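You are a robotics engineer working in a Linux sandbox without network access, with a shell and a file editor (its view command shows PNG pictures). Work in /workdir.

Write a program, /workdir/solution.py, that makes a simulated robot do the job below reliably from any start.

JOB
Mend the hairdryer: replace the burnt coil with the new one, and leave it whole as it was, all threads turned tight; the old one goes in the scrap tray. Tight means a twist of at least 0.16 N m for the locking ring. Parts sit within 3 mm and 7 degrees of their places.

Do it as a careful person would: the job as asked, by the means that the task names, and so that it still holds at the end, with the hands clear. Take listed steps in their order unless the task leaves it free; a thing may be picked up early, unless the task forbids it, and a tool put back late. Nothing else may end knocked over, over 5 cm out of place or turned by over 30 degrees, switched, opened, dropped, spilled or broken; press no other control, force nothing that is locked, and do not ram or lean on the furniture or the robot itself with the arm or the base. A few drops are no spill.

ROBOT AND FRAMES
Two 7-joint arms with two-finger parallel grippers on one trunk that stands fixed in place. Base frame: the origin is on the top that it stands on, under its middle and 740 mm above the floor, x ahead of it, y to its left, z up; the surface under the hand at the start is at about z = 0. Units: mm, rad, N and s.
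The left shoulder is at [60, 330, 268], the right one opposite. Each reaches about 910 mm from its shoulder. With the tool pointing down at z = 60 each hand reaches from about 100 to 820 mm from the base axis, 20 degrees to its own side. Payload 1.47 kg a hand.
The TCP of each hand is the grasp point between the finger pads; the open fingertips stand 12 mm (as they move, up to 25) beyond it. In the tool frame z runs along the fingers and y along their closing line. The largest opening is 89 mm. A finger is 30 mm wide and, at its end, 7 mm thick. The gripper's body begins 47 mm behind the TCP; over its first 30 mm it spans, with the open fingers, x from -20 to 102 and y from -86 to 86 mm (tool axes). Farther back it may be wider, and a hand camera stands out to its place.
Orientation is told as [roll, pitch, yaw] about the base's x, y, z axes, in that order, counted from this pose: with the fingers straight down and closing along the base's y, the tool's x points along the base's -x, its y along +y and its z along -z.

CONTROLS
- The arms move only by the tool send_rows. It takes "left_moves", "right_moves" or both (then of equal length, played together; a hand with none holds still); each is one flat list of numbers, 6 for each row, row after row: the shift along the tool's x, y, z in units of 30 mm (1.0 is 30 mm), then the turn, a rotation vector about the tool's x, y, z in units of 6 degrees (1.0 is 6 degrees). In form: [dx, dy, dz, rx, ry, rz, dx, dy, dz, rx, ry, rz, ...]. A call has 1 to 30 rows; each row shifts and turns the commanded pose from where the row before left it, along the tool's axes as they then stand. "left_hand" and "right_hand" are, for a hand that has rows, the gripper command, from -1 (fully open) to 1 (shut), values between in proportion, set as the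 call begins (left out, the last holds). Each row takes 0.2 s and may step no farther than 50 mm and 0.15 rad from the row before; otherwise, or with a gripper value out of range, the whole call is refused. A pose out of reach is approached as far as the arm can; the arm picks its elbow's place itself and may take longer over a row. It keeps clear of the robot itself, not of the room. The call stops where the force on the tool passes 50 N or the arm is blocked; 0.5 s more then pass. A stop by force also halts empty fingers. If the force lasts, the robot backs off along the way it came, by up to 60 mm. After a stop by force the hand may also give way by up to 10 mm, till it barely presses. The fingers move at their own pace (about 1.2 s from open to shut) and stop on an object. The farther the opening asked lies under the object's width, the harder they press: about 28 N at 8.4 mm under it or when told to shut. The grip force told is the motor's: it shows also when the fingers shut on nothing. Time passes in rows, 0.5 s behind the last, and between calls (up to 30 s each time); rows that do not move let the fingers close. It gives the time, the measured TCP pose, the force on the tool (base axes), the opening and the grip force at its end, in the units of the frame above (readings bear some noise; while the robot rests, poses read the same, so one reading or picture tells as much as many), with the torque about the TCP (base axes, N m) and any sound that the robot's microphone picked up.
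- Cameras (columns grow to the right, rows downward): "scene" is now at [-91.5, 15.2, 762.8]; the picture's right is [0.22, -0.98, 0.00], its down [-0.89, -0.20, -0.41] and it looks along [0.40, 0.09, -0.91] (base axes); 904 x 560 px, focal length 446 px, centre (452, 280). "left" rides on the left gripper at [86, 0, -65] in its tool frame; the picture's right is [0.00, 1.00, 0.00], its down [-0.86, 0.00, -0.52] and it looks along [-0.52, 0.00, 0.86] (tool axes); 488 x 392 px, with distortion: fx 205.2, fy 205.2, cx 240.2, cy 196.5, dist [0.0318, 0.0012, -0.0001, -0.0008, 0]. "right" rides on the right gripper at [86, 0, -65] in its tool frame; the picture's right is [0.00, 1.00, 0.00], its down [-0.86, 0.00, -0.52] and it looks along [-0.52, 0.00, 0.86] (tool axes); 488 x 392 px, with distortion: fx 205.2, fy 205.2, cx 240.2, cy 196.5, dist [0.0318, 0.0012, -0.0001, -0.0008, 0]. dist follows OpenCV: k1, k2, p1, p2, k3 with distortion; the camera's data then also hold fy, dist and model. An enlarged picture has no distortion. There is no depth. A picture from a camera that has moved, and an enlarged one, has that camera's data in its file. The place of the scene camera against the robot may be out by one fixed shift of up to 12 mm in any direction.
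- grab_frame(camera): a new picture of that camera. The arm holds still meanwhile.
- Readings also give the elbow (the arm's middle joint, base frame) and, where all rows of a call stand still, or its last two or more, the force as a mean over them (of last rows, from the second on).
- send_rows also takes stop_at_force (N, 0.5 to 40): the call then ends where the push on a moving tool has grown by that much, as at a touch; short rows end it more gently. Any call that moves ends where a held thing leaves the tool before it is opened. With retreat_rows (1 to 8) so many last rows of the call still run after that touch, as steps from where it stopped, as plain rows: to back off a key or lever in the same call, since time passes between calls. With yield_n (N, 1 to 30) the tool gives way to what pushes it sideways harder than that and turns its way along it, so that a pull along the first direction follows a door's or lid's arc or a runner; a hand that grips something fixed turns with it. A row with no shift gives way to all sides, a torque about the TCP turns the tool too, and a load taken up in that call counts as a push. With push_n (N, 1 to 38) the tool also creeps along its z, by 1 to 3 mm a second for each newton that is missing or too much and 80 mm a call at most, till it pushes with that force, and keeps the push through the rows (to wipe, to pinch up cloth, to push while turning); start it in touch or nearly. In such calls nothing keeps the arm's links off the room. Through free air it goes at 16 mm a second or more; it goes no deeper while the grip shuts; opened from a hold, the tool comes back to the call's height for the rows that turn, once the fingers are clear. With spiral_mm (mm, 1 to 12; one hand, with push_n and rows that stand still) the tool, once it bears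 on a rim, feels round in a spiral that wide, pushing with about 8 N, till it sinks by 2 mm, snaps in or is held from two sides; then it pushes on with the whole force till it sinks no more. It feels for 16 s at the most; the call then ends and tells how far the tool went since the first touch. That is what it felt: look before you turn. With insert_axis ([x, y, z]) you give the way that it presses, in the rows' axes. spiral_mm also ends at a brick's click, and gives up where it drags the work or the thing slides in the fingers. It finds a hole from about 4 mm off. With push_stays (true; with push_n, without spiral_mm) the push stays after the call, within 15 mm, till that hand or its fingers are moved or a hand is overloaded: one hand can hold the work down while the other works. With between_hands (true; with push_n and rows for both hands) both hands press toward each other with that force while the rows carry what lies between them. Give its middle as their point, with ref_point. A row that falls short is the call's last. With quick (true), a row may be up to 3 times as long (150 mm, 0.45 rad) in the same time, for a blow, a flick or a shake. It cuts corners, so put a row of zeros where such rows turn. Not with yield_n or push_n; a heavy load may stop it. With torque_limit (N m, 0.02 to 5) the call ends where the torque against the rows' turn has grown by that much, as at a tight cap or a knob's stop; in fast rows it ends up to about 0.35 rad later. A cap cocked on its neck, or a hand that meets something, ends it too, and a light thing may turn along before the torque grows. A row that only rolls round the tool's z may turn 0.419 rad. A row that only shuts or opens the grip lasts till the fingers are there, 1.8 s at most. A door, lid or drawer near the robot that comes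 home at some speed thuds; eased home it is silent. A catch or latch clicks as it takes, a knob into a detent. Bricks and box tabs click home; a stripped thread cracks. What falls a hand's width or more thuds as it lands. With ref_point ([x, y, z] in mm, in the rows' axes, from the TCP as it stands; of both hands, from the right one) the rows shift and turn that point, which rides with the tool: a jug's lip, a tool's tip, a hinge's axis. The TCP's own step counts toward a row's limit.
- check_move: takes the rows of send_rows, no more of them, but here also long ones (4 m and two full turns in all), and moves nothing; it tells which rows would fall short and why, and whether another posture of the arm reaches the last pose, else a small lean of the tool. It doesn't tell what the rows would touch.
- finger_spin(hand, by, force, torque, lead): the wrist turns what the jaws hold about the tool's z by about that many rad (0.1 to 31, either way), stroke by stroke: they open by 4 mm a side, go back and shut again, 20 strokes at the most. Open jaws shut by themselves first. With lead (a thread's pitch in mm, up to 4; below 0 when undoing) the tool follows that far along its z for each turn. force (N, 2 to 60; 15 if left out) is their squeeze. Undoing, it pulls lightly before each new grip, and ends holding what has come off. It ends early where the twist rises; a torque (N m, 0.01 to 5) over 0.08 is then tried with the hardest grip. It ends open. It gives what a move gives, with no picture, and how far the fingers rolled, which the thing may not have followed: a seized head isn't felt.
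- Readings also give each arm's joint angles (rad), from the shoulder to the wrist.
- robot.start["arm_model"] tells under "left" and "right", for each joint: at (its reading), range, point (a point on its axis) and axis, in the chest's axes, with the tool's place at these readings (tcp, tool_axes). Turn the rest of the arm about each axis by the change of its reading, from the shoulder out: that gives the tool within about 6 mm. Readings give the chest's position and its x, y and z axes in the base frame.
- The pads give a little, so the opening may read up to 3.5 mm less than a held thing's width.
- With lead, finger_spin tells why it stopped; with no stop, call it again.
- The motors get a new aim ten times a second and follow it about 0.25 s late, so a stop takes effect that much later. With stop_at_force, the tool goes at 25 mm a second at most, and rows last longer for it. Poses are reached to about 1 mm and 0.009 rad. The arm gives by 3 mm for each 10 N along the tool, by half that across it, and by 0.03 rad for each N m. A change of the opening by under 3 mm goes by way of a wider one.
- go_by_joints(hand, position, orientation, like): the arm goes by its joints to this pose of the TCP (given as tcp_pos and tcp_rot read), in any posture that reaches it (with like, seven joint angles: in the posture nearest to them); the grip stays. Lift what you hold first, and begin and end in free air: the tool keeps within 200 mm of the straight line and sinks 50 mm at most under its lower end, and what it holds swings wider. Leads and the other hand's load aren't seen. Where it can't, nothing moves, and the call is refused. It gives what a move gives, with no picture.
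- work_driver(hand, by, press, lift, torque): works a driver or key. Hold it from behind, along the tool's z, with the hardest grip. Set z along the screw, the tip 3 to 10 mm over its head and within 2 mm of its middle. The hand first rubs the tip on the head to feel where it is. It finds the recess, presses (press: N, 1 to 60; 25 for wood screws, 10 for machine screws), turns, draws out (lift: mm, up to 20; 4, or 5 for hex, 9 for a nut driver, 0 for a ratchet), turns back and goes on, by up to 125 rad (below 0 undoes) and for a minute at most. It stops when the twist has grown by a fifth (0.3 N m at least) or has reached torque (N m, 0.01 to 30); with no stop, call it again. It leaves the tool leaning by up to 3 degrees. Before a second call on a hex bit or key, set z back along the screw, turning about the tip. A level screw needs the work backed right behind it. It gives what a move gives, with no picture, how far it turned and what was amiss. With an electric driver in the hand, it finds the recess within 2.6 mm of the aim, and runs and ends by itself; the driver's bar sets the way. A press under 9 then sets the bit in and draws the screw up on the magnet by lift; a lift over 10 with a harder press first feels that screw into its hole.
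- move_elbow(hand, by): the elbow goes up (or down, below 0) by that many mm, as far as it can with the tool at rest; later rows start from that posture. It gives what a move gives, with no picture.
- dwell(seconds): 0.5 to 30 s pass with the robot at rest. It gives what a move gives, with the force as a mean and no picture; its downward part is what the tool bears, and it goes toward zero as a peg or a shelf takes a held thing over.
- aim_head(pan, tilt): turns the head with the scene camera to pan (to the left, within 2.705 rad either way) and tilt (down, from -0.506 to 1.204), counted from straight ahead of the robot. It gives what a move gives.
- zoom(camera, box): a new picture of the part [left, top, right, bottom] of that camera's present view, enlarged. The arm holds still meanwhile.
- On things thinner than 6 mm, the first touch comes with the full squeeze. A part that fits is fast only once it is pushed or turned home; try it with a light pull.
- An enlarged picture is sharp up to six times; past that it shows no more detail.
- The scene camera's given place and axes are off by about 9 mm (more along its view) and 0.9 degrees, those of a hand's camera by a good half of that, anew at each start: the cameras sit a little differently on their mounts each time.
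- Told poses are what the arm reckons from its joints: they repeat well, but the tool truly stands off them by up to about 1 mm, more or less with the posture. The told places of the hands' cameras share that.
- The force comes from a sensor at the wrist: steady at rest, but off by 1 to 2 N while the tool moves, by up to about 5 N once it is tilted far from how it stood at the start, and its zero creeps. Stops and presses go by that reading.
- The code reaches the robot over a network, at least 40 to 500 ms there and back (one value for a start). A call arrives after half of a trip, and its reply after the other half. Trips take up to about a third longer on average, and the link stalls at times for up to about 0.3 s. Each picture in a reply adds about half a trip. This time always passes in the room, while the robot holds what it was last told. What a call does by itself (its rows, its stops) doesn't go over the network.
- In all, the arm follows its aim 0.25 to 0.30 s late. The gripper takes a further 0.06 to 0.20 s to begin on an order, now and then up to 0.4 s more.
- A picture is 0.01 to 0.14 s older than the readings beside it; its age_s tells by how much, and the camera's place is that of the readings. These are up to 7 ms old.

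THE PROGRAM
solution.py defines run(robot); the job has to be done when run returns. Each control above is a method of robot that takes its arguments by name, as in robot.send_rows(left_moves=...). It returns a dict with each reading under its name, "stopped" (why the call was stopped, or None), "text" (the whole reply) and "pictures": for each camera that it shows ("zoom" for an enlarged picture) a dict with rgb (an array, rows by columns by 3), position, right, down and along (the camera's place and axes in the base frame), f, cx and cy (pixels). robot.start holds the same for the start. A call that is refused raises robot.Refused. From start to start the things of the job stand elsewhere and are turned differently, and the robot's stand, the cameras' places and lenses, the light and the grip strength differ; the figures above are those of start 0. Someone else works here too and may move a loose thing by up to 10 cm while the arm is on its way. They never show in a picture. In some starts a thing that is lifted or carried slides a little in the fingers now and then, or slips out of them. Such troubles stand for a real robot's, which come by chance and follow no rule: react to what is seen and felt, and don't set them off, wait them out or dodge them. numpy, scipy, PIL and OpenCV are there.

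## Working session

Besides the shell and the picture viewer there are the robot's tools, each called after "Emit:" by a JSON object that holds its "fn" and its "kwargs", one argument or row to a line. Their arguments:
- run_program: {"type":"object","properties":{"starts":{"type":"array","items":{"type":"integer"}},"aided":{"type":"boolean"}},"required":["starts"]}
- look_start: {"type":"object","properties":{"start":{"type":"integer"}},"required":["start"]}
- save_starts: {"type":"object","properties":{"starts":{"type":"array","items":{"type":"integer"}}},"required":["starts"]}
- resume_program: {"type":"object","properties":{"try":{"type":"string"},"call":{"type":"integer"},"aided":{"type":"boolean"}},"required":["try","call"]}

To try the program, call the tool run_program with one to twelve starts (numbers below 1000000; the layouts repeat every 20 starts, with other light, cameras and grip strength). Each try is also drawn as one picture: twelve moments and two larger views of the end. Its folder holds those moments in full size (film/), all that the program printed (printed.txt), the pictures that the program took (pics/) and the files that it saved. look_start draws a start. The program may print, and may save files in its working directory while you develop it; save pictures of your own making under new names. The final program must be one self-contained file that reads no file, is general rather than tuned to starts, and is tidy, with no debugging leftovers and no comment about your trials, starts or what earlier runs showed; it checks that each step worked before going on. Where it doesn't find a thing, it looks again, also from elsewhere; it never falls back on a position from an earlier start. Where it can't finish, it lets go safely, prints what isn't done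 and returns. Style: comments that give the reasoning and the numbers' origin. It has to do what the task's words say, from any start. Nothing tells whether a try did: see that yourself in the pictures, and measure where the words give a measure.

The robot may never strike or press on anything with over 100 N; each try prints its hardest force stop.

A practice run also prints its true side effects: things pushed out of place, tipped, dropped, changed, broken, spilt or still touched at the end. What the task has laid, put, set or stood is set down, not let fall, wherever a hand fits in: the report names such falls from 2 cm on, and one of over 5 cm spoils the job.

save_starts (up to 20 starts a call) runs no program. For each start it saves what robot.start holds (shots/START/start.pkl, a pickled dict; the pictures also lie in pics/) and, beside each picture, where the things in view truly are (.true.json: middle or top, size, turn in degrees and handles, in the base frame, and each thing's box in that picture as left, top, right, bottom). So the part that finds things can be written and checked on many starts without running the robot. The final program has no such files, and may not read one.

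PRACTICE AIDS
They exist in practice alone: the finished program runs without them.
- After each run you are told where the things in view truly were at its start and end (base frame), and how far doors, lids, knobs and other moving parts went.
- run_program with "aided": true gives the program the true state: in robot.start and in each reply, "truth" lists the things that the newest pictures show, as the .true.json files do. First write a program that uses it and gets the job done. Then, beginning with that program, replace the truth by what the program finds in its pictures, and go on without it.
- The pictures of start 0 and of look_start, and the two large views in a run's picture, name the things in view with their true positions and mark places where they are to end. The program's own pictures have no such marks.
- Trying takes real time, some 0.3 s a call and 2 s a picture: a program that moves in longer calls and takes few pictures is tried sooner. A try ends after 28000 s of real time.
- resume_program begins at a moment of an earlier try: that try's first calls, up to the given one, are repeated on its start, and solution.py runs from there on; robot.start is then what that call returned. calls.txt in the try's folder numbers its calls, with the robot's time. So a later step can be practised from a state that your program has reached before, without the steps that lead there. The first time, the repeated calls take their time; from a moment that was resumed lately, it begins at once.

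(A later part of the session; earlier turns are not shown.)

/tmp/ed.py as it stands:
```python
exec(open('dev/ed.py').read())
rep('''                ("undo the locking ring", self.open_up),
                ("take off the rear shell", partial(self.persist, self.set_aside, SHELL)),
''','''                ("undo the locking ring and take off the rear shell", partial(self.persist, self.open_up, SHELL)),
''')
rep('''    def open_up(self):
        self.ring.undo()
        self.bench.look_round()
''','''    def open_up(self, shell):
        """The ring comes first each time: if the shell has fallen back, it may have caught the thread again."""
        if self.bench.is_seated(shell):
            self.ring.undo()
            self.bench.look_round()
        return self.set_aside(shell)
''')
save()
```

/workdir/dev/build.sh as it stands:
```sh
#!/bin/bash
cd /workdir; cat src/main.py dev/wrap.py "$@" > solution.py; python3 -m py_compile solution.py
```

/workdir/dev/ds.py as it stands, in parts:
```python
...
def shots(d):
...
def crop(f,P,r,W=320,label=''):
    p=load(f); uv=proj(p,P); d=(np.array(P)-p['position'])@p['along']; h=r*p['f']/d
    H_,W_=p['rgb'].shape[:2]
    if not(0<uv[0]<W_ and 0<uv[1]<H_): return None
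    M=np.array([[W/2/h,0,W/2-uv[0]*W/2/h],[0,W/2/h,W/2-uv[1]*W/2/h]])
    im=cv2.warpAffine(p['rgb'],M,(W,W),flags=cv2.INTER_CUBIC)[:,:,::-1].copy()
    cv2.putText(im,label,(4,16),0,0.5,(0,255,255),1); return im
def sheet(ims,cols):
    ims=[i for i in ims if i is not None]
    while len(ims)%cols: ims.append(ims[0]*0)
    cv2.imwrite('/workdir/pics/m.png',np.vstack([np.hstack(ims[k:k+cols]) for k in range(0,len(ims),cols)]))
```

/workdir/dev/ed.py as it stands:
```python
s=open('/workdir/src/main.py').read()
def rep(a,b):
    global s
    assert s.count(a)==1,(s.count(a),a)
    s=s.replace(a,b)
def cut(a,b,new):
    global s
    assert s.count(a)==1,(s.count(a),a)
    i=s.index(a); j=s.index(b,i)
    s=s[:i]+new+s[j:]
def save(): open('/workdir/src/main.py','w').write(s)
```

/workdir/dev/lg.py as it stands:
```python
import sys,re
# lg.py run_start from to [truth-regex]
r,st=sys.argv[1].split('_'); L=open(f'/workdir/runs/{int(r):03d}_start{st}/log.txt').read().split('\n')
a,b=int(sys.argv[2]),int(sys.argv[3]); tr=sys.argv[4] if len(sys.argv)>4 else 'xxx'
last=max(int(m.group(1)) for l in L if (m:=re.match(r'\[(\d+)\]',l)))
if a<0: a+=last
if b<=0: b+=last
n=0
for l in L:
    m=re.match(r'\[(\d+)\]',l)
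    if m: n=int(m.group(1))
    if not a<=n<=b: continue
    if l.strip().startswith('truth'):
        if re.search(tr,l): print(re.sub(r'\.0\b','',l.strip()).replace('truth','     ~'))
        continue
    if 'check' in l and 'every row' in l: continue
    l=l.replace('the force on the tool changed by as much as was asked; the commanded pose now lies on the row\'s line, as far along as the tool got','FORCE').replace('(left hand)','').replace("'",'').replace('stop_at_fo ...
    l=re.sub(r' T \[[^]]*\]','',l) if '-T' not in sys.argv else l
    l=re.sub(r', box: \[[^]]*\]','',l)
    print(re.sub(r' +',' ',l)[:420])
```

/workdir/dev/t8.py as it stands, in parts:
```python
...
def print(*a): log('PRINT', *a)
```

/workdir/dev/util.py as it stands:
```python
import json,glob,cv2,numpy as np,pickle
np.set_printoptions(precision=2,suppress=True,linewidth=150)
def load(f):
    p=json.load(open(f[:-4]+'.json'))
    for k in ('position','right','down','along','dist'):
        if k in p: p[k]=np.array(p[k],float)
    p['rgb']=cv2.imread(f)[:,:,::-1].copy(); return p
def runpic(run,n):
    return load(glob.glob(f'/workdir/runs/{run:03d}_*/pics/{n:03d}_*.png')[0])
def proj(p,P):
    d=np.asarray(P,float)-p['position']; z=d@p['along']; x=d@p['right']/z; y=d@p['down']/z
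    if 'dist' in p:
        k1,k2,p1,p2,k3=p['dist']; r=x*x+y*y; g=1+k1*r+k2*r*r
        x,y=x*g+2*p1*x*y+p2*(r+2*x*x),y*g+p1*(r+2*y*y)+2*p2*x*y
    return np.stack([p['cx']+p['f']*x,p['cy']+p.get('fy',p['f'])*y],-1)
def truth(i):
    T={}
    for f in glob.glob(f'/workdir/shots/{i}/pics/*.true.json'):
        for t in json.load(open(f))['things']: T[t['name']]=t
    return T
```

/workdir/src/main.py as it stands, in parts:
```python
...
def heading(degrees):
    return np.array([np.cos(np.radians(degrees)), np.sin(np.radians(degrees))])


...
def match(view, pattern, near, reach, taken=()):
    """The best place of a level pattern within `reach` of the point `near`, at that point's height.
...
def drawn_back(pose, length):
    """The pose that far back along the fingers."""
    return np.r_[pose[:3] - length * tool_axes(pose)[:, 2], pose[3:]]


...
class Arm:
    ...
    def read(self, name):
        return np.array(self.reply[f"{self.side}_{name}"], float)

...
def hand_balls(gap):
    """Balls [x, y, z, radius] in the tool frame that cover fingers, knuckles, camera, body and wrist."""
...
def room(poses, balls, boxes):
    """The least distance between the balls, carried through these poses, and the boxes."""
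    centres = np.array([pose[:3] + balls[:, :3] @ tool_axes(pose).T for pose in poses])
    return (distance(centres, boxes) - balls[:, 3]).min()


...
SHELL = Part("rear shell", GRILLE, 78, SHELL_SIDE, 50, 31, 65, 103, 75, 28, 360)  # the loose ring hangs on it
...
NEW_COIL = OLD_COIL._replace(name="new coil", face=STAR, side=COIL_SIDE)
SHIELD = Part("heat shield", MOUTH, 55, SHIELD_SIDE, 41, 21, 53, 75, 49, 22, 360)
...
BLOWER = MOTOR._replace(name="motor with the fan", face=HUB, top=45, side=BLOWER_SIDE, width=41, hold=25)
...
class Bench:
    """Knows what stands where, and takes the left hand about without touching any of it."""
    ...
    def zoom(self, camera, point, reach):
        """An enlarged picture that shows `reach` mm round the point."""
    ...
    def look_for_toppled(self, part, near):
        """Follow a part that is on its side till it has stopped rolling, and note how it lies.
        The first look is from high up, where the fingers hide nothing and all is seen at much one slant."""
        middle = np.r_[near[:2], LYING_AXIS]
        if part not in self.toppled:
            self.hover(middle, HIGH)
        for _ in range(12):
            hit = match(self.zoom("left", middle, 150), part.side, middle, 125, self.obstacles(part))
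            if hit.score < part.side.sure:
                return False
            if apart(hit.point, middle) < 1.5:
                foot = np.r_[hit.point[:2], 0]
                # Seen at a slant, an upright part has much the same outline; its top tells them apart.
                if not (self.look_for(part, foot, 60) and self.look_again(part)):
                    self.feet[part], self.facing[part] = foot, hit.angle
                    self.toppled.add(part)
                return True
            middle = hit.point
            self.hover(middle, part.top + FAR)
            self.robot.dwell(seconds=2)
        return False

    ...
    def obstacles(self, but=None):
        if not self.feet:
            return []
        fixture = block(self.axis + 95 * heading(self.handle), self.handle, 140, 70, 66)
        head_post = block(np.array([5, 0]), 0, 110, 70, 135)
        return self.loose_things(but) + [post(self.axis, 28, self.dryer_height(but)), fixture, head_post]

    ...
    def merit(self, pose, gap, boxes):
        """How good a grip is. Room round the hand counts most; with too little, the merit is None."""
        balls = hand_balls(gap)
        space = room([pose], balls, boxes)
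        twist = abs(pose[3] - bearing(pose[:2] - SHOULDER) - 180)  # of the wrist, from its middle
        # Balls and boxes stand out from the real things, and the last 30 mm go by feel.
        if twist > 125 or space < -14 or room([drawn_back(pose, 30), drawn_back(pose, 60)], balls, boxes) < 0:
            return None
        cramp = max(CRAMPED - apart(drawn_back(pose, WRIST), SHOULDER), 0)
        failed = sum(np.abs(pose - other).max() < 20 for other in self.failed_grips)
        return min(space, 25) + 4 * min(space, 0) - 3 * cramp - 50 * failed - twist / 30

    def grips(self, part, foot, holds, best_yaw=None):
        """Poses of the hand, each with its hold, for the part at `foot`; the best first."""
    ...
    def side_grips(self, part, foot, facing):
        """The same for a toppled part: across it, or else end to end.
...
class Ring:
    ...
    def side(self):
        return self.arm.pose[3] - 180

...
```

```bash
cd /workdir && grep -n "^TEST" runs/065_start251/log.txt | cut -c1-60; awk '/^TEST   fell/{f=1} f' runs/065_start251/log.txt | grep -v "truth\|check" | sed -E 's/ T \[[^]]*\]//; s/ F \[[^]]*\]//; s/\{.camera.: .(left|scene).*//; s/ +/ /g' | grep -v "dwell\|send_rows" | cut -c1-120 | awk '/match/{printf " |%s",$0; next}{printf "\n%s",$0}' | cut -c1-230 | head -110
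```

```text
393:TEST 0 fit 208.0839313465091
426:TEST drop motor stack at [367. 239. 195.] wide 3
429:TEST   gap 30.0
431:TEST   fell shield[426, 230, 21]t90  motor[483, 215, 13]
994:TEST   found [('heat shield', [425.0, 229.0, 0.0], True)
2138:TEST   -> 460 s shield[350, 244, 77]t0  motor[483, 215,

TEST fell shield[426, 230, 21]t90 motor[483, 215, 13]t112 wheel[524, 212, 8]t180
[210] zoom find/look_for/zoom  | match HUB 0.01 [342.93 246.01 145. ] 0
[213] zoom find/look_for/zoom  | match DISC 0.19 [354.15 243.05 130. ] 0
[216] zoom find/look_for/zoom  | match MOUTH 0.31 [358.05 240.81 104. ] 0
[219] zoom find/look_for/zoom  | match HUB 0.25 [290.54 192.42 96. ] 0
[222] zoom find/look_for/zoom  | match HUB 0.28 [252.31 187.28 45. ] 0
[225] zoom find/look_for_toppled/zoom  | match BLOWER_SIDE 0.69 [420.57 224.46 19.5 ] 60
[228] zoom find/look_for/zoom  | match HUB 0.28 [356.55 291.93 15. ] 0
[231] zoom find/look_for_toppled/zoom  | match FAN_SIDE 0.63 [419.59 209.7 19.5 ] 75
[234] zoom find/look_for/zoom  | match DISC 0.58 [286.35 161.46 81. ] 0
[237] zoom find/look_for/zoom  | match DISC 0.48 [422.71 247.9 30. ] 0
[240] zoom find/look_for_toppled/zoom  | match MOTOR_SIDE 0.66 [476.09 200. 19.5 ] 237
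[243] zoom find/look_for/zoom  | match MOUTH 0.43 [331.16 248.02 55. ] 0
[246] zoom find/look_for_toppled/zoom  | match SHIELD_SIDE 0.94 [425.63 228.69 19.5 ] 75
[249] recover/find/look_for_toppled n=0 {'seconds': 2} t=356.1 [425.7 228.9 194.9] [ -0.3 -0.1 164.2] gap 30.0 0.0 
[250] zoom find/look_for_toppled/zoom  | match SHIELD_SIDE 0.92 [424.76 228.76 19.5 ] 75
[251] zoom look_for_toppled/look_for/zoom  | match MOUTH 0.37 [401.38 228.44 55. ] 0
[254] zoom find/look_for/zoom  | match HUB 0.27 [293.5 134.64 45. ] 0
[257] zoom find/look_for_toppled/zoom  | match BLOWER_SIDE 0.69 [482.56 199.99 19.5 ] 252
[260] zoom find/look_for/zoom  | match HUB 0.28 [356.84 292.18 15. ] 0
[263] zoom find/look_for_toppled/zoom  | match FAN_SIDE 0.44 [314.6 260.46 19.5 ] 129
[266] zoom find/look_for/zoom  | match DISC 0.50 [277.72 185.95 30. ] 0
[269] zoom find/look_for_toppled/zoom  | match MOTOR_SIDE 0.65 [476.32 200.17 19.5 ] 237
[272] zoom find/look_for/zoom  | match HUB 0.18 [576.95 183.05 45. ] 0
[275] zoom find/look_for_toppled/zoom  | match BLOWER_SIDE 0.69 [476.71 210.47 19.5 ] 108
[278] zoom find/look_for/zoom  | match HUB 0.73 [522.6 210.97 15. ] 0
[281] zoom look_again/look_for/zoom  | match HUB 0.79 [522.99 211.22 15. ] 0
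[284] zoom find/look_for/zoom  | match DISC 0.51 [276.37 185.55 30. ] 0
[287] zoom find/look_for_toppled/zoom  | match MOTOR_SIDE 0.67 [475.9 199.94 19.5 ] 237
[290] zoom find/look_for/zoom  | match DISC 0.57 [487.31 209.82 30. ] 0
[293] zoom find/look_for_toppled/zoom  | match MOTOR_SIDE 0.80 [474.69 200.54 19.5 ] 237
[296] recover/find/look_for_toppled n=0 {'seconds': 2} t=398.5 [474.2 200.4 170.3] [ -0.2 0.1 162.5] gap 30.0 0.0 
[297] zoom find/look_for_toppled/zoom  | match MOTOR_SIDE 0.79 [475.09 200.37 19.5 ] 240
[300] find/places/head_looks n=0 {'pan': 0.22, 'tilt': 1.15} t=404.8 [369.7 399.8 349.5] [ 0. 0.1 -135.1] gap 30.0 0.1 
[301] grab_frame places/head_looks/picture 
[302] zoom places/scan_for/zoom  | match DISC 0.38 [188.9 58.78 30. ] 0 | match MOTOR_SIDE 0.45 [ 0.26 46.97 19.5 ] 96
[303] zoom places/scan_for/zoom  | match DISC 0.58 [260.68 153.09 30. ] 0 | match MOTOR_SIDE 0.31 [273.91 55.5 19.5 ] 219
[304] zoom places/scan_for/zoom  | match DISC 0.60 [607.62 171.64 30. ] 0 | match MOTOR_SIDE 0.81 [476.73 198.52 19.5 ] 234
[305] zoom places/scan_for/zoom  | match DISC 0.49 [-22.16 319.99 30. ] 0 | match MOTOR_SIDE 0.43 [-10.81 329.2 19.5 ] 267
[306] zoom places/scan_for/zoom  | match DISC 0.45 [425.2 248.62 30. ] 0 | match MOTOR_SIDE 0.41 [200.79 367.35 19.5 ] 105
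[307] zoom places/scan_for/zoom  | match DISC 0.50 [441.03 246.84 30. ] 0 | match MOTOR_SIDE 0.51 [443.44 384.25 19.5 ] 219
[308] zoom places/scan_for/zoom  | match DISC 0.33 [ 73.81 -15.53 30. ] 0 | match MOTOR_SIDE 0.43 [ 4.53 -45.7 19.5 ] 333
[309] zoom places/scan_for/zoom  | match DISC 0.42 [399.33 -38.08 30. ] 0 | match MOTOR_SIDE 0.35 [215.3 -73.88 19.5 ] 306
[310] zoom places/scan_for/zoom  | match DISC 0.66 [445.98 -21.49 30. ] 0 | match MOTOR_SIDE 0.55 [ 516.86 -134.23 19.5 ] 120
[311] zoom places/scan_for/zoom  | match DISC 0.38 [191.58 562.08 30. ] 0 | match MOTOR_SIDE 0.33 [204.18 643.16 19.5 ] 288
[312] zoom places/scan_for/zoom  | match DISC 0.36 [387.65 558.48 30. ] 0 | match MOTOR_SIDE 0.41 [374.89 511.13 19.5 ] 282
[313] zoom places/scan_for/zoom  | match DISC 0.23 [426.77 536.99 30. ] 0 | match MOTOR_SIDE 0.26 [428.78 593.16 19.5 ] 231
[316] zoom find/look_for/zoom  | match DISC 0.51 [465.69 8.45 30. ] 0
[319] zoom find/look_for_toppled/zoom  | match MOTOR_SIDE 0.38 [ 448.59 -134.78 19.5 ] 72
[322] zoom find/look_for/zoom  | match DISC 0.57 [488.39 208.94 30. ] 0
[325] zoom find/look_for_toppled/zoom  | match MOTOR_SIDE 0.79 [474.6 200.25 19.5 ] 237
[328] recover/find/look_for_toppled n=0 {'seconds': 2} t=444.0 [474.4 200.1 170. ] [ 0.1 0. 162.6] gap 30.0 0.0 
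[329] zoom find/look_for_toppled/zoom  | match MOTOR_SIDE 0.79 [474.16 200.8 19.5 ] 237
[330] zoom look_for_toppled/look_for/zoom  | match DISC 0.53 [487.64 209.35 30. ] 0
TEST found [('heat shield', [425.0, 229.0, 0.0], True), ('motor', [474.0, 201.0, 0.0], True), ('fan', [523.0, 211.0, 0.0
[333] zoom find/look_for/zoom  | match MOUTH 0.50 [519.92 208.31 55. ] 0
[334] zoom find/look_for_toppled/zoom  | match SHIELD_SIDE 0.92 [424.51 228.63 19.5 ] 75
[335] zoom look_for_toppled/look_for/zoom  | match MOUTH 0.37 [400.99 228.21 55. ] 0
[352] zoom find/look_for/zoom  | match MOUTH 0.52 [470.87 180.34 55. ] 0
[353] zoom find/look_for_toppled/zoom  | match SHIELD_SIDE 0.94 [386.53 107.87 19.5 ] 87
[356] fit/find/look_for_toppled n=0 {'seconds': 2} t=480.1 [386.2 108.1 195.2] [ 0.1 0.1 145.6] gap 79.2 0.1 
[357] zoom find/look_for_toppled/zoom  | match SHIELD_SIDE 0.93 [386.66 107.36 19.5 ] 87
[358] zoom look_for_toppled/look_for/zoom  | match MOUTH 0.29 [326.16 153.9 55. ] 0
[376] zoom find/look_for/zoom  | match MOUTH 0.89 [409.95 123.95 55. ] 0
[379] zoom look_again/look_for/zoom  | match MOUTH 0.87 [410.08 123.7 55. ] 0
[384] zoom line_up/look_for/zoom  | match MOUTH 0.92 [410.25 123.65 55. ] 0
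[395] zoom fit/look_for/zoom  | match MOUTH 0.79 [350.33 243.34 104. ] 0
[398] zoom find/look_for/zoom  | match DISC 0.55 [488.31 208.96 30. ] 0
[399] zoom find/look_for_toppled/zoom  | match MOTOR_SIDE 0.79 [474.74 200.36 19.5 ] 237
[402] find/places/head_looks n=0 {'pan': 0.22, 'tilt': 1.15} t=546.1 [370.4 399.4 350.5] [ -0.3 0.2 -135. ] gap 64.8 0.1
[403] grab_frame places/head_looks/picture 
[404] zoom places/scan_for/zoom  | match DISC 0.37 [188.57 58.29 30. ] 0 | match MOTOR_SIDE 0.43 [ 2.73 47.04 19.5 ] 87
[405] zoom places/scan_for/zoom  | match DISC 0.58 [260.66 153.09 30. ] 0 | match MOTOR_SIDE 0.31 [274.24 55.8 19.5 ] 216
[406] zoom places/scan_for/zoom  | match DISC 0.60 [607.6 171.66 30. ] 0 | match MOTOR_SIDE 0.82 [476.41 198.71 19.5 ] 234
[407] zoom places/scan_for/zoom  | match DISC 0.49 [-22.13 319.97 30. ] 0 | match MOTOR_SIDE 0.44 [-10.78 329.21 19.5 ] 267
[408] zoom places/scan_for/zoom  | match DISC 0.45 [346.33 255.35 30. ] 0 | match MOTOR_SIDE 0.48 [379.38 270.71 19.5 ] 15
[409] zoom places/scan_for/zoom  | match DISC 0.42 [611.11 222.88 30. ] 0 | match MOTOR_SIDE 0.51 [443.47 384.26 19.5 ] 219
[410] zoom places/scan_for/zoom  | match DISC 0.33 [ 74.03 -15.36 30. ] 0 | match MOTOR_SIDE 0.43 [ 3.11 -47.05 19.5 ] 327
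[411] zoom places/scan_for/zoom  | match DISC 0.41 [399.39 -38.06 30. ] 0 | match MOTOR_SIDE 0.35 [215.33 -73.86 19.5 ] 306
[412] zoom places/scan_for/zoom  | match DISC 0.66 [445.98 -21.49 30. ] 0 | match MOTOR_SIDE 0.55 [ 516.84 -134.31 19.5 ] 120
[413] zoom places/scan_for/zoom  | match DISC 0.35 [ 9.56 443.98 30. ] 0 | match MOTOR_SIDE 0.34 [199. 643.96 19.5 ] 204
[414] zoom places/scan_for/zoom  | match DISC 0.36 [385.38 533.88 30. ] 0 | match MOTOR_SIDE 0.38 [357.34 525.38 19.5 ] 180
[415] zoom places/scan_for/zoom  | match DISC 0.25 [425.47 532.48 30. ] 0 | match MOTOR_SIDE 0.26 [428.76 593.13 19.5 ] 231
[418] zoom find/look_for/zoom  | match DISC 0.52 [465.52 4.92 30. ] 0
[419] zoom find/look_for_toppled/zoom  | match MOTOR_SIDE 0.52 [352.91 -5.11 19.5 ] 240
[422] zoom find/look_for/zoom  | match DISC 0.56 [488.33 209.15 30. ] 0
[423] zoom find/look_for_toppled/zoom  | match MOTOR_SIDE 0.79 [474.76 200.56 19.5 ] 237
[426] zoom find/look_for/zoom  | match DISC 0.46 [653.21 271.34 30. ] 0
[427] zoom find/look_for_toppled/zoom  | match MOTOR_SIDE 0.82 [477.2 197.61 19.5 ] 243
[430] fit/find/look_for_toppled n=0 {'seconds': 2} t=583.1 [477.2 197.9 170.1] [ -0.2 -0.1 -77.7] gap 64.8 0.1 
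[431] zoom find/look_for_toppled/zoom  | match MOTOR_SIDE 0.82 [476.55 199.65 19.5 ] 237
[434] fit/find/look_for_toppled n=0 {'seconds': 2} t=591.2 [476.6 199.3 169.9] [ 0.1 0.1 162.5] gap 64.8 0.0 
[435] zoom find/look_for_toppled/zoom  | match MOTOR_SIDE 0.78 [474.87 200.34 19.5 ] 237
[438] zoom find/look_for/zoom  | match DISC 0.47 [331.54 223.95 30. ] 0
[439] zoom find/look_for_toppled/zoom  | match MOTOR_SIDE 0.42 [255.07 64.77 19.5 ] 129
[446] zoom find/look_for/zoom  | match DISC 0.55 [488.3 209.28 30. ] 0
[447] zoom find/look_for_toppled/zoom  | match MOTOR_SIDE 0.78 [474.88 200.71 19.5 ] 237
[450] find/places/head_looks n=0 {'pan': 0.65, 'tilt': 1.15} t=605.6 [420.2 120.1 390.4] [ 0. 0.1 150.2] gap 64.8 0.0 
[451] grab_frame places/head_looks/picture 
[452] zoom places/scan_for/zoom  | match DISC 0.38 [186.36 56.74 30. ] 0 | match MOTOR_SIDE 0.37 [ 1.55 47.11 19.5 ] 72
[453] zoom places/scan_for/zoom  | match DISC 0.57 [258.52 150.95 30. ] 0 | match MOTOR_SIDE 0.31 [254.25 62.91 19.5 ] 216
[454] zoom places/scan_for/zoom  | match DISC 0.61 [606.91 169.64 30. ] 0 | match MOTOR_SIDE 0.82 [475.1 196.66 19.5 ] 234
[455] zoom places/scan_for/zoom  | match DISC 0.50 [-25.01 318.41 30. ] 0 | match MOTOR_SIDE 0.42 [ 57.12 281.68 19.5 ] 174
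[456] zoom places/scan_for/zoom  | match DISC 0.46 [331.76 227.06 30. ] 0 | match MOTOR_SIDE 0.47 [380.85 267.93 19.5 ] 9
[457] zoom places/scan_for/zoom  | match DISC 0.42 [607.67 219.06 30. ] 0 | match MOTOR_SIDE 0.51 [443.71 381.3 19.5 ] 201
[458] zoom places/scan_for/zoom  | match DISC 0.37 [ 71.98 -20.48 30. ] 0 | match MOTOR_SIDE 0.52 [ 3.52 -47.07 19.5 ] 279
[459] zoom places/scan_for/zoom  | match DISC 0.41 [396.83 -40.03 30. ] 0 | match MOTOR_SIDE 0.31 [212.73 -69.82 19.5 ] 66
[460] zoom places/scan_for/zoom  | match DISC 0.64 [444.42 -24.09 30. ] 0 | match MOTOR_SIDE 0.55 [ 514.31 -136.02 19.5 ] 120
[461] zoom places/scan_for/zoom  | match DISC 0.35 [ 46.81 483.19 30. ] 0 | match MOTOR_SIDE 0.15 [ 66.44 645.86 19.5 ] 180
```

```bash
cd /workdir && for s in 247 246; do echo == $s; tail -n 60 runs/065_start$s/log.txt | grep -v "truth\|File\|^    [a-z^]" | sed -E 's/ T \[[^]]*\]//; s/ F \[[^]]*\]//; s/\{.camera.: .(left|scene).*//; s/ +/ /g' | cut -c1-240 | tail -22; done
python3 - <<'EOF'
import sys; sys.path.insert(0,'/workdir/dev')
from ds import *
ims=[]
for d,P in (('065_start247',[349,267,20]),('065_start246',[491,308,19]),('065_start249',[404,154,34])):
    S=[s for s in shots(d) if s['f']]
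    got=[]
    for s in S[::-1]:
        c=crop(s['f'],P,140,400,f"{d[-3:]} {s['n']} {s['cam']}")
        if c is not None: got.append(c)
        if len(got)==3: break
    ims+=got
sheet(ims,3)
EOF
```

```text
== 247
[237] check approach/go/can_follow left hand would fall short: row 15, 16, 17, 18, 19, 20, 21, 22 (row 15: joint 4 at its end (1 is at the shoulder); short by 9.0 mm and 0.035 rad; another postur
[238] check approach/go/can_follow left hand would fall short: row 9, 10, 11, 12, 13, 14 (row 9: joint 2, 4 at its end (1 is at the shoulder); short by 13.0 mm and 0.0 rad; another posture of the
[239] check approach/go/can_follow left hand would fall short: row 7, 8, 9, 10, 11, 12 (row 7: the arm would meet the robot's body; short by 9.0 mm and 0.122 rad; another posture of the arm reach
[240] check approach/go/can_follow left hand would fall short: row 19, 20, 21, 22, 23, 24 (row 19: joint 2, 4 at its end (1 is at the shoulder); short by 13.0 mm and 0.0 rad; another posture of t
[241] check approach/go/can_follow left hand would fall short: row 15, 16, 17, 18, 19, 20, 21 (row 15: joint 4 at its end (1 is at the shoulder); short by 7.0 mm and 0.017 rad; another posture of
[242] check approach/go/can_follow left hand would fall short: row 9, 10, 11, 12, 13, 14 (row 9: joint 2, 4 at its end (1 is at the shoulder); short by 12.0 mm and 0.0 rad; another posture of the
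[243] check approach/go/can_follow left hand would fall short: row 8, 9, 10, 11 (row 8: joint 4 at its end (1 is at the shoulder); short by 5.0 mm and 0.087 rad; another posture of the arm reache
[244] check approach/go/can_follow left hand would fall short: row 18, 19, 20, 21, 22, 23 (row 18: joint 2, 4 at its end (1 is at the shoulder); short by 11.0 mm and 0.0 rad; another posture of t
[245] check approach/go/can_follow left hand would fall short: row 15, 16, 17, 18, 19, 20 (row 15: joint 4 at its end (1 is at the shoulder); short by 10.0 mm and 0.035 rad; another posture of th
[246] check approach/go/can_follow left hand would fall short: row 9, 10, 11, 12, 13, 14 (row 9: joint 2, 4 at its end (1 is at the shoulder); short by 8.0 mm and 0.0 rad; another posture of the 
[247] check approach/go/can_follow left hand would fall short: row 9, 10, 11 (row 9: joint 4 at its end (1 is at the shoulder); short by 6.0 mm and 0.14 rad; another posture of the arm reaches th
[248] check approach/go/can_follow left hand would fall short: row 18, 19, 20, 21, 22, 23 (row 18: joint 2, 4 at its end (1 is at the shoulder); short by 8.0 mm and 0.0 rad; another posture of th
[249] check approach/go/can_follow left hand would fall short: row 15, 16, 17, 18, 19, 20 (row 15: the arm would meet the robot's body; short by 6.0 mm and 0.017 rad; another posture of the arm r
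TEST -> 55 s shield[349, 267, 20]t90 motor[256, 340, 19]t94 wheel[241, 334, 18]t90
Traceback (most recent call last):
<run_path>.Trouble: the heat shield lies where the hand cannot take it

== 246
[402] zoom fit/look_for/zoom 
 match MOUTH 0.81 [419.54 244.55 104. ] 0
[403] check hover/go/can_follow every row is in reach
[404] hover/go/send_rows n=5 t=569.7 [477.4 308. 184.2] [ 0.1 -0.2 177.1] gap 64.9 0.0 
[405] zoom find/look_for/zoom 
 match HUB 0.23 [481.65 257.71 45. ] 0
[406] zoom find/look_for_toppled/zoom 
 match BLOWER_SIDE 0.81 [477.14 307.24 19.5 ] 192
[407] zoom look_for_toppled/look_for/zoom 
 match HUB 0.24 [481.73 257.47 45. ] 0
TEST -> 64 s shield[420, 244, 77]t180 motor[491, 308, 19]t94 wheel[511, 314, 18]t90
Traceback (most recent call last):
<run_path>.Trouble: the motor with the fan lies where the hand cannot take it
```

View /workdir/pics/m.png

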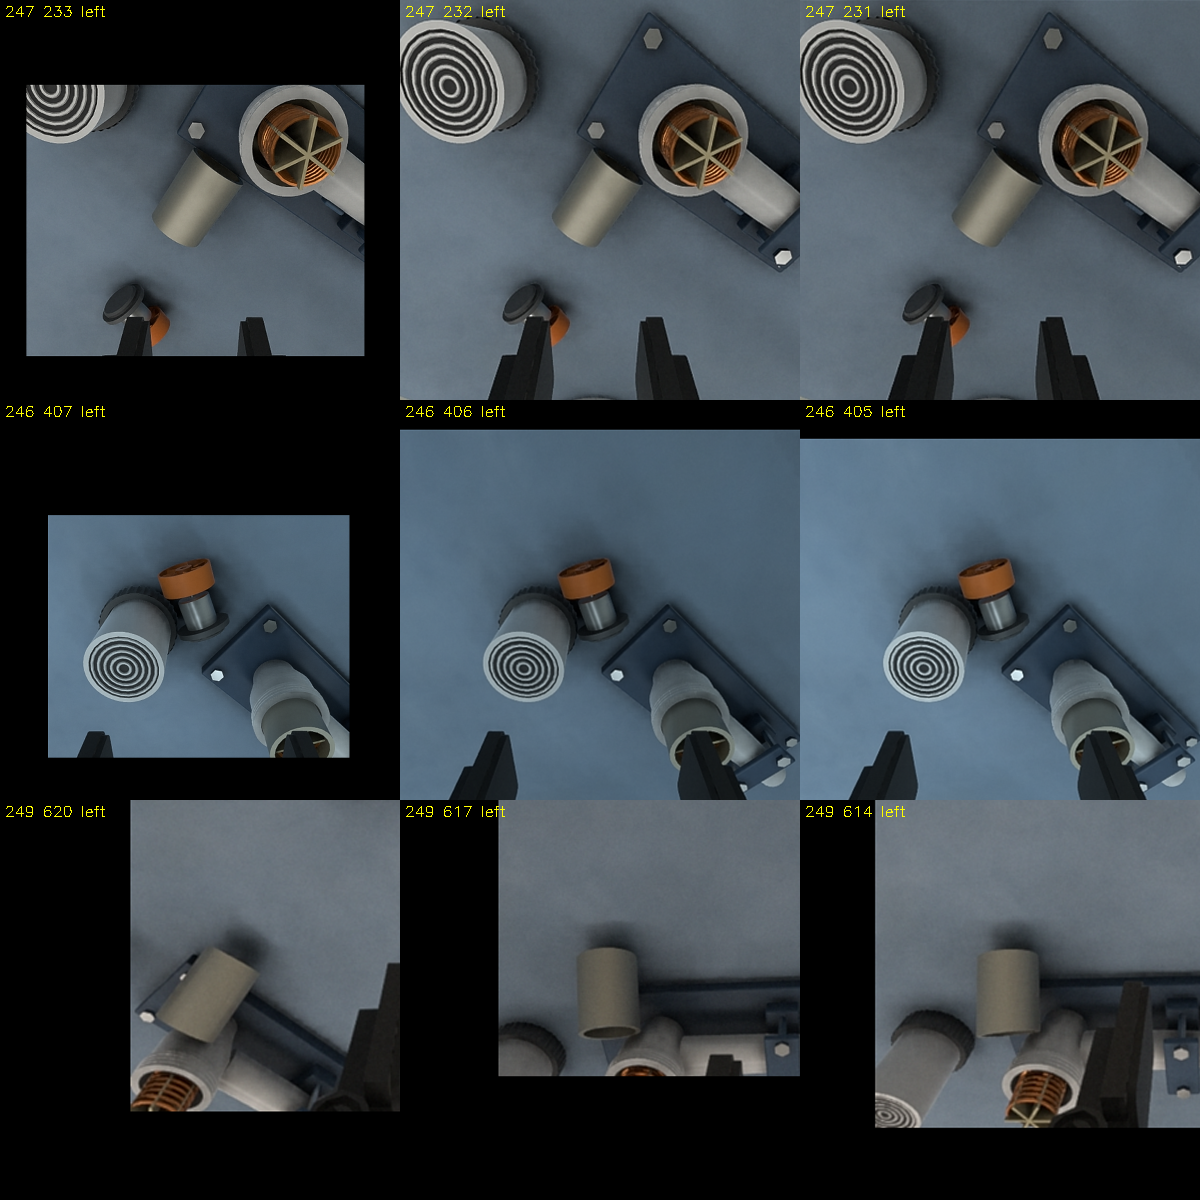

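```bash
cd /workdir && python3 dev/lg.py 065_247 226 250 | cut -c1-330; sed -n '229,236p' runs/065_start247/calls.txt | cut -c1-300
```

```text
[226] recover/find/look_for_toppled n=0 {seconds: 2} t=334.9 [347.8 269. 194.9] [ 0.1 0. 168. ] F [-0.8, -0.2, -0.2] gap 29.7 0.0 
[227] zoom find/look_for_toppled/zoom {left}
 match SHIELD_SIDE 0.92 [347.63 268.28 19.5 ] 135
[228] zoom look_for_toppled/look_for/zoom {left}
 match MOUTH 0.36 [381.33 213.19 55. ] 0
TEST found [(heat shield, [348.0, 268.0, 0.0], True), (motor with the fan, [271.0, 346.0, 0.0], True)] shield[349, 267, 20]t90 motor[256, 340, 19]t94 wheel[241, 334, 18]t90
[230] hover/go/send_rows n=1 t=337.1 [348. 268.1 195. ] [ 0.1 0. 168. ] F [-0.2, 0.0, 0.3] gap 29.7 0.1 
[231] zoom find/look_for/zoom {left}
 match MOUTH 0.37 [427.01 219.93 55. ] 0
[232] zoom find/look_for_toppled/zoom {left}
 match SHIELD_SIDE 0.92 [347.78 268.18 19.5 ] 135
[233] zoom look_for_toppled/look_for/zoom {left}
 match MOUTH 0.36 [381.63 213.22 55. ] 0
[234] check approach/go/can_follow left hand would fall short: row 9, 10, 11, 12, 13, 14 (row 9: joint 2, 4 at its end (1 is at the shoulder); short by 13.0 mm and 0.0 rad; another posture of the
[235] check approach/go/can_follow left hand would fall short: row 7, 8, 9, 10, 11, 12 (row 7: the arm would meet the robots body; short by 6.0 mm and 0.087 rad; another posture of the arm reach
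[236] check approach/go/can_follow left hand would fall short: row 19, 20, 21, 22, 23, 24 (row 19: joint 2, 4 at its end (1 is at the shoulder); short by 13.0 mm and 0.0 rad; another posture of t
[237] check approach/go/can_follow left hand would fall short: row 15, 16, 17, 18, 19, 20, 21, 22 (row 15: joint 4 at its end (1 is at the shoulder); short by 9.0 mm and 0.035 rad; another postur
[238] check approach/go/can_follow left hand would fall short: row 9, 10, 11, 12, 13, 14 (row 9: joint 2, 4 at its end (1 is at the shoulder); short by 13.0 mm and 0.0 rad; another posture of the
[239] check approach/go/can_follow left hand would fall short: row 7, 8, 9, 10, 11, 12 (row 7: the arm would meet the robots body; short by 9.0 mm and 0.122 rad; another posture of the arm reach
[240] check approach/go/can_follow left hand would fall short: row 19, 20, 21, 22, 23, 24 (row 19: joint 2, 4 at its end (1 is at the shoulder); short by 13.0 mm and 0.0 rad; another posture of t
[241] check approach/go/can_follow left hand would fall short: row 15, 16, 17, 18, 19, 20, 21 (row 15: joint 4 at its end (1 is at the shoulder); short by 7.0 mm and 0.017 rad; another posture of
[242] check approach/go/can_follow left hand would fall short: row 9, 10, 11, 12, 13, 14 (row 9: joint 2, 4 at its end (1 is at the shoulder); short by 12.0 mm and 0.0 rad; another posture of the
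[243] check approach/go/can_follow left hand would fall short: row 8, 9, 10, 11 (row 8: joint 4 at its end (1 is at the shoulder); short by 5.0 mm and 0.087 rad; another posture of the arm reache
[244] check approach/go/can_follow left hand would fall short: row 18, 19, 20, 21, 22, 23 (row 18: joint 2, 4 at its end (1 is at the shoulder); short by 11.0 mm and 0.0 rad; another posture of t
[245] check approach/go/can_follow left hand would fall short: row 15, 16, 17, 18, 19, 20 (row 15: joint 4 at its end (1 is at the shoulder); short by 10.0 mm and 0.035 rad; another posture of th
[246] check approach/go/can_follow left hand would fall short: row 9, 10, 11, 12, 13, 14 (row 9: joint 2, 4 at its end (1 is at the shoulder); short by 8.0 mm and 0.0 rad; another posture of the 
[247] check approach/go/can_follow left hand would fall short: row 9, 10, 11 (row 9: joint 4 at its end (1 is at the shoulder); short by 6.0 mm and 0.14 rad; another posture of the arm reaches th
[248] check approach/go/can_follow left hand would fall short: row 18, 19, 20, 21, 22, 23 (row 18: joint 2, 4 at its end (1 is at the shoulder); short by 8.0 mm and 0.0 rad; another posture of th
[249] check approach/go/can_follow left hand would fall short: row 15, 16, 17, 18, 19, 20 (row 15: the arm would meet the robots body; short by 6.0 mm and 0.017 rad; another posture of the arm r
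TEST -> 55 s shield[349, 267, 20]t90 motor[256, 340, 19]t94 wheel[241, 334, 18]t90
Traceback (most recent call last):
 File "solution.py", line 1535, in run
 try: _test(Dropper(Spy(robot)))
 ~~~~~^^^^^^^^^^^^^^^^^^^^^
 File "solution.py", line 1531, in _test
 try: job.persist(work, STACK)
 ~~~~~~~~~~~^^^^^^^^^^^^^
 File "solution.py", line 1207, in persist
 if task(whole):
 ~~~~^^^^^^^
 File "solution.py", line 1228, in fit
 self.carry(bench.find([part], [bench.feet[part]]), [np.r_[base, part.seat]])
 ~~~~~~~~~~^^^^^^^^^^^^^^^^^^^^^^^^^^^^^^^^^^^^^^^^^^^^^^^^^^^^^^^^^^^^^^^^^^
 File "solution.py", line 1248, in carry
 self.take(part, *(self.line_up(part) if upright else self.line_up_toppled(part)))
 ~~~~~~~~~~~~~~~~~~~~^^^^^^
 File "solution.py", line 1271, in line_up_toppled
 raise Trouble(f"the {part.name} lies where the hand cannot take it")
<run_path>.Trouble: the heat shield lies where the hand cannot take it


229 335.0 s zoom
230 335.9 s zoom
231 336.0 s grab_frame
232 336.2 s grab_frame
233 336.3 s check_move
234 337.1 s send_rows
235 337.2 s zoom
236 337.4 s zoom
```

```bash
cd /workdir && cat > /tmp/g.py <<'EOF'
import sys,pickle; sys.path.insert(0,'/workdir/src')
from main import *
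np.set_printoptions(precision=0,suppress=True)
class R: pass
def mk(axis,feet,facing,toppled):
    b=Bench.__new__(Bench); b.axis=np.array(axis,float); b.handle=-135; b.backdrop=[];b.bystanders=[];b.tray=None;b.held=None;b.failed_grips=[]
    b.feet={k:np.array(v,float) for k,v in feet.items()}; b.facing=facing; b.toppled=toppled
    return b
b=mk([385,209],{SHELL:[435,318,0],NEW_COIL:[385,209,45],SHIELD:[348,268,0],BLOWER:[271,346,0]},{SHIELD:135,BLOWER:20},{SHIELD,BLOWER})
for p,h in b.side_grips(SHIELD,b.feet[SHIELD],135): print(p,h, b.merit(p,h.width+16,b.obstacles(SHIELD)))
print()
for sh in (11,18):
  for yaw in (135,315):
    p=np.r_[b.feet[SHIELD][:2]+sh*heading(135),30,yaw,0]; balls=hand_balls(57)
    print(p,[round(room([p],balls,[bx])) for bx in b.obstacles(SHIELD)],[round(room([drawn_back(p,30),drawn_back(p,60)],balls,[bx])) for bx in b.obstacles(SHIELD)])
EOF
python3 /tmp/g.py
```

```text
[340. 276.  30. 135. -48.] Hold(width=41.0, height=38.5, lean=35) -94.38714201708255
[335. 281.  30. 135. -48.] Hold(width=41.0, height=45.5, lean=35) -100.57306601074798
[361. 255.  30. 135.   0.] Hold(width=41.0, height=30, lean=0) -70.58937258829027
[356. 260.  30. 135. -48.] Hold(width=41.0, height=30, lean=-48) -72.30506743999621
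[361. 255.  30. 135. -48.] Hold(width=41.0, height=30, lean=-48) -81.66237670208811

[340. 276.  30. 135.   0.] [10, 57, -33, 25, 299] [22, 58, -8, 28, 299]
[340. 276.  30. 315.   0.] [10, 30, 14, 25, 299] [22, 58, 31, 28, 299]
[335. 281.  30. 135.   0.] [14, 51, -34, 25, 299] [26, 51, -8, 35, 299]
[335. 281.  30. 315.   0.] [14, 30, 20, 32, 299] [26, 51, 36, 35, 299]
```

```bash
cd /workdir && python3 - <<'EOF'
import pickle,glob
f=sorted(glob.glob('/workdir/shots/*/start.pkl'))[0]
s=pickle.load(open(f,'rb'))
import numpy as np
m=s['arm_model']['left']
print(type(m), list(m)[:8] if isinstance(m,dict) else len(m))
J=m['joints'] if isinstance(m,dict) and 'joints' in m else m
for j in J: 
    try: print(np.degrees(j['range']).round())
    except Exception as e: print(j)
EOF
cat > /tmp/p.py <<'EOF'
exec(open('dev/ed.py').read())
rep('''        for _ in range(12):
            hit = match(self.zoom("left", middle, 150), part.side, middle, 125, self.obstacles(part))
            if hit.score < part.side.sure:
                return False
''','''        for look in range(12):
            hit = match(self.zoom("left", middle, 150), part.side, middle, 125, self.obstacles(part))
            known = look > 0 or part in self.toppled
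            if hit.score < part.side.sure - 0.03 * known:  # the score varies that much from look to look
                return False
''')
rep('''        if twist > 125 or space < -14 or''','''        if twist > 160 or space < -14 or''')
rep('''        failed = sum(np.abs(pose - other).max() < 20 for other in self.failed_grips)
        return min(space, 25) + 4 * min(space, 0) - 3 * cramp - 50 * failed - twist / 30
''','''        failed = sum(np.abs(pose - other).max() < 20 for other in self.failed_grips)
        wound_up = twist > 125  # this leaves the wrist little turn for the way on, so it is a last resort
        return min(space, 25) + 4 * min(space, 0) - 3 * cramp - 50 * failed - 200 * wound_up - twist / 30
''')
save()
EOF
python3 /tmp/p.py && python3 /tmp/g.py | head -12
```

```text
<class 'dict'> ['at', 'range', 'point', 'axis', 'slides', 'tcp', 'tool_axes']
at
range
point
axis
slides
tcp
tool_axes
[340. 276.  30. 135. -48.] Hold(width=41.0, height=38.5, lean=35) -94.38714201708255
[335. 281.  30. 135. -48.] Hold(width=41.0, height=45.5, lean=35) -100.57306601074798
[361. 255.  30. 135.   0.] Hold(width=41.0, height=30, lean=0) -70.58937258829027
[356. 260.  30. 135. -48.] Hold(width=41.0, height=30, lean=-48) -72.30506743999621
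[361. 255.  30. 135. -48.] Hold(width=41.0, height=30, lean=-48) -81.66237670208811
[335. 281.  30. 315.   0.] Hold(width=41.0, height=30, lean=0) -190.59158784551735
[340. 276.  30. 315.   0.] Hold(width=41.0, height=30, lean=0) -195.13738160673867
[356. 260.  30. 315.   0.] Hold(width=41.0, height=30, lean=0) -228.65640447822963
[340. 276.  30. 315.  25.] Hold(width=41.0, height=38.5, lean=-48) -269.3831662185145
[335. 281.  30. 315.  25.] Hold(width=41.0, height=45.5, lean=-48) -269.3563983814797
[361. 255.  30. 315.   0.] Hold(width=41.0, height=30, lean=0) -255.94240360355147
[356. 260.  30. 315.  25.] Hold(width=41.0, height=30, lean=25) -269.46059914633065
```

```bash
cd /workdir && python3 - <<'EOF'
import pickle,glob,numpy as np
s=pickle.load(open(sorted(glob.glob('/workdir/shots/*/start.pkl'))[0],'rb'))
print(np.degrees(s['arm_model']['left']['range']).round().tolist())
EOF
printf '\nROUNDS = 3\n' > dev/r3n.py; bash dev/build.sh dev/t8.py dev/r3n.py
```

```text
[[-175.0, 175.0], [-116.0, 118.0], [-175.0, 175.0], [-3.0, 181.0], [-175.0, 175.0], [-95.0, 178.0], [-175.0, 175.0]]
```

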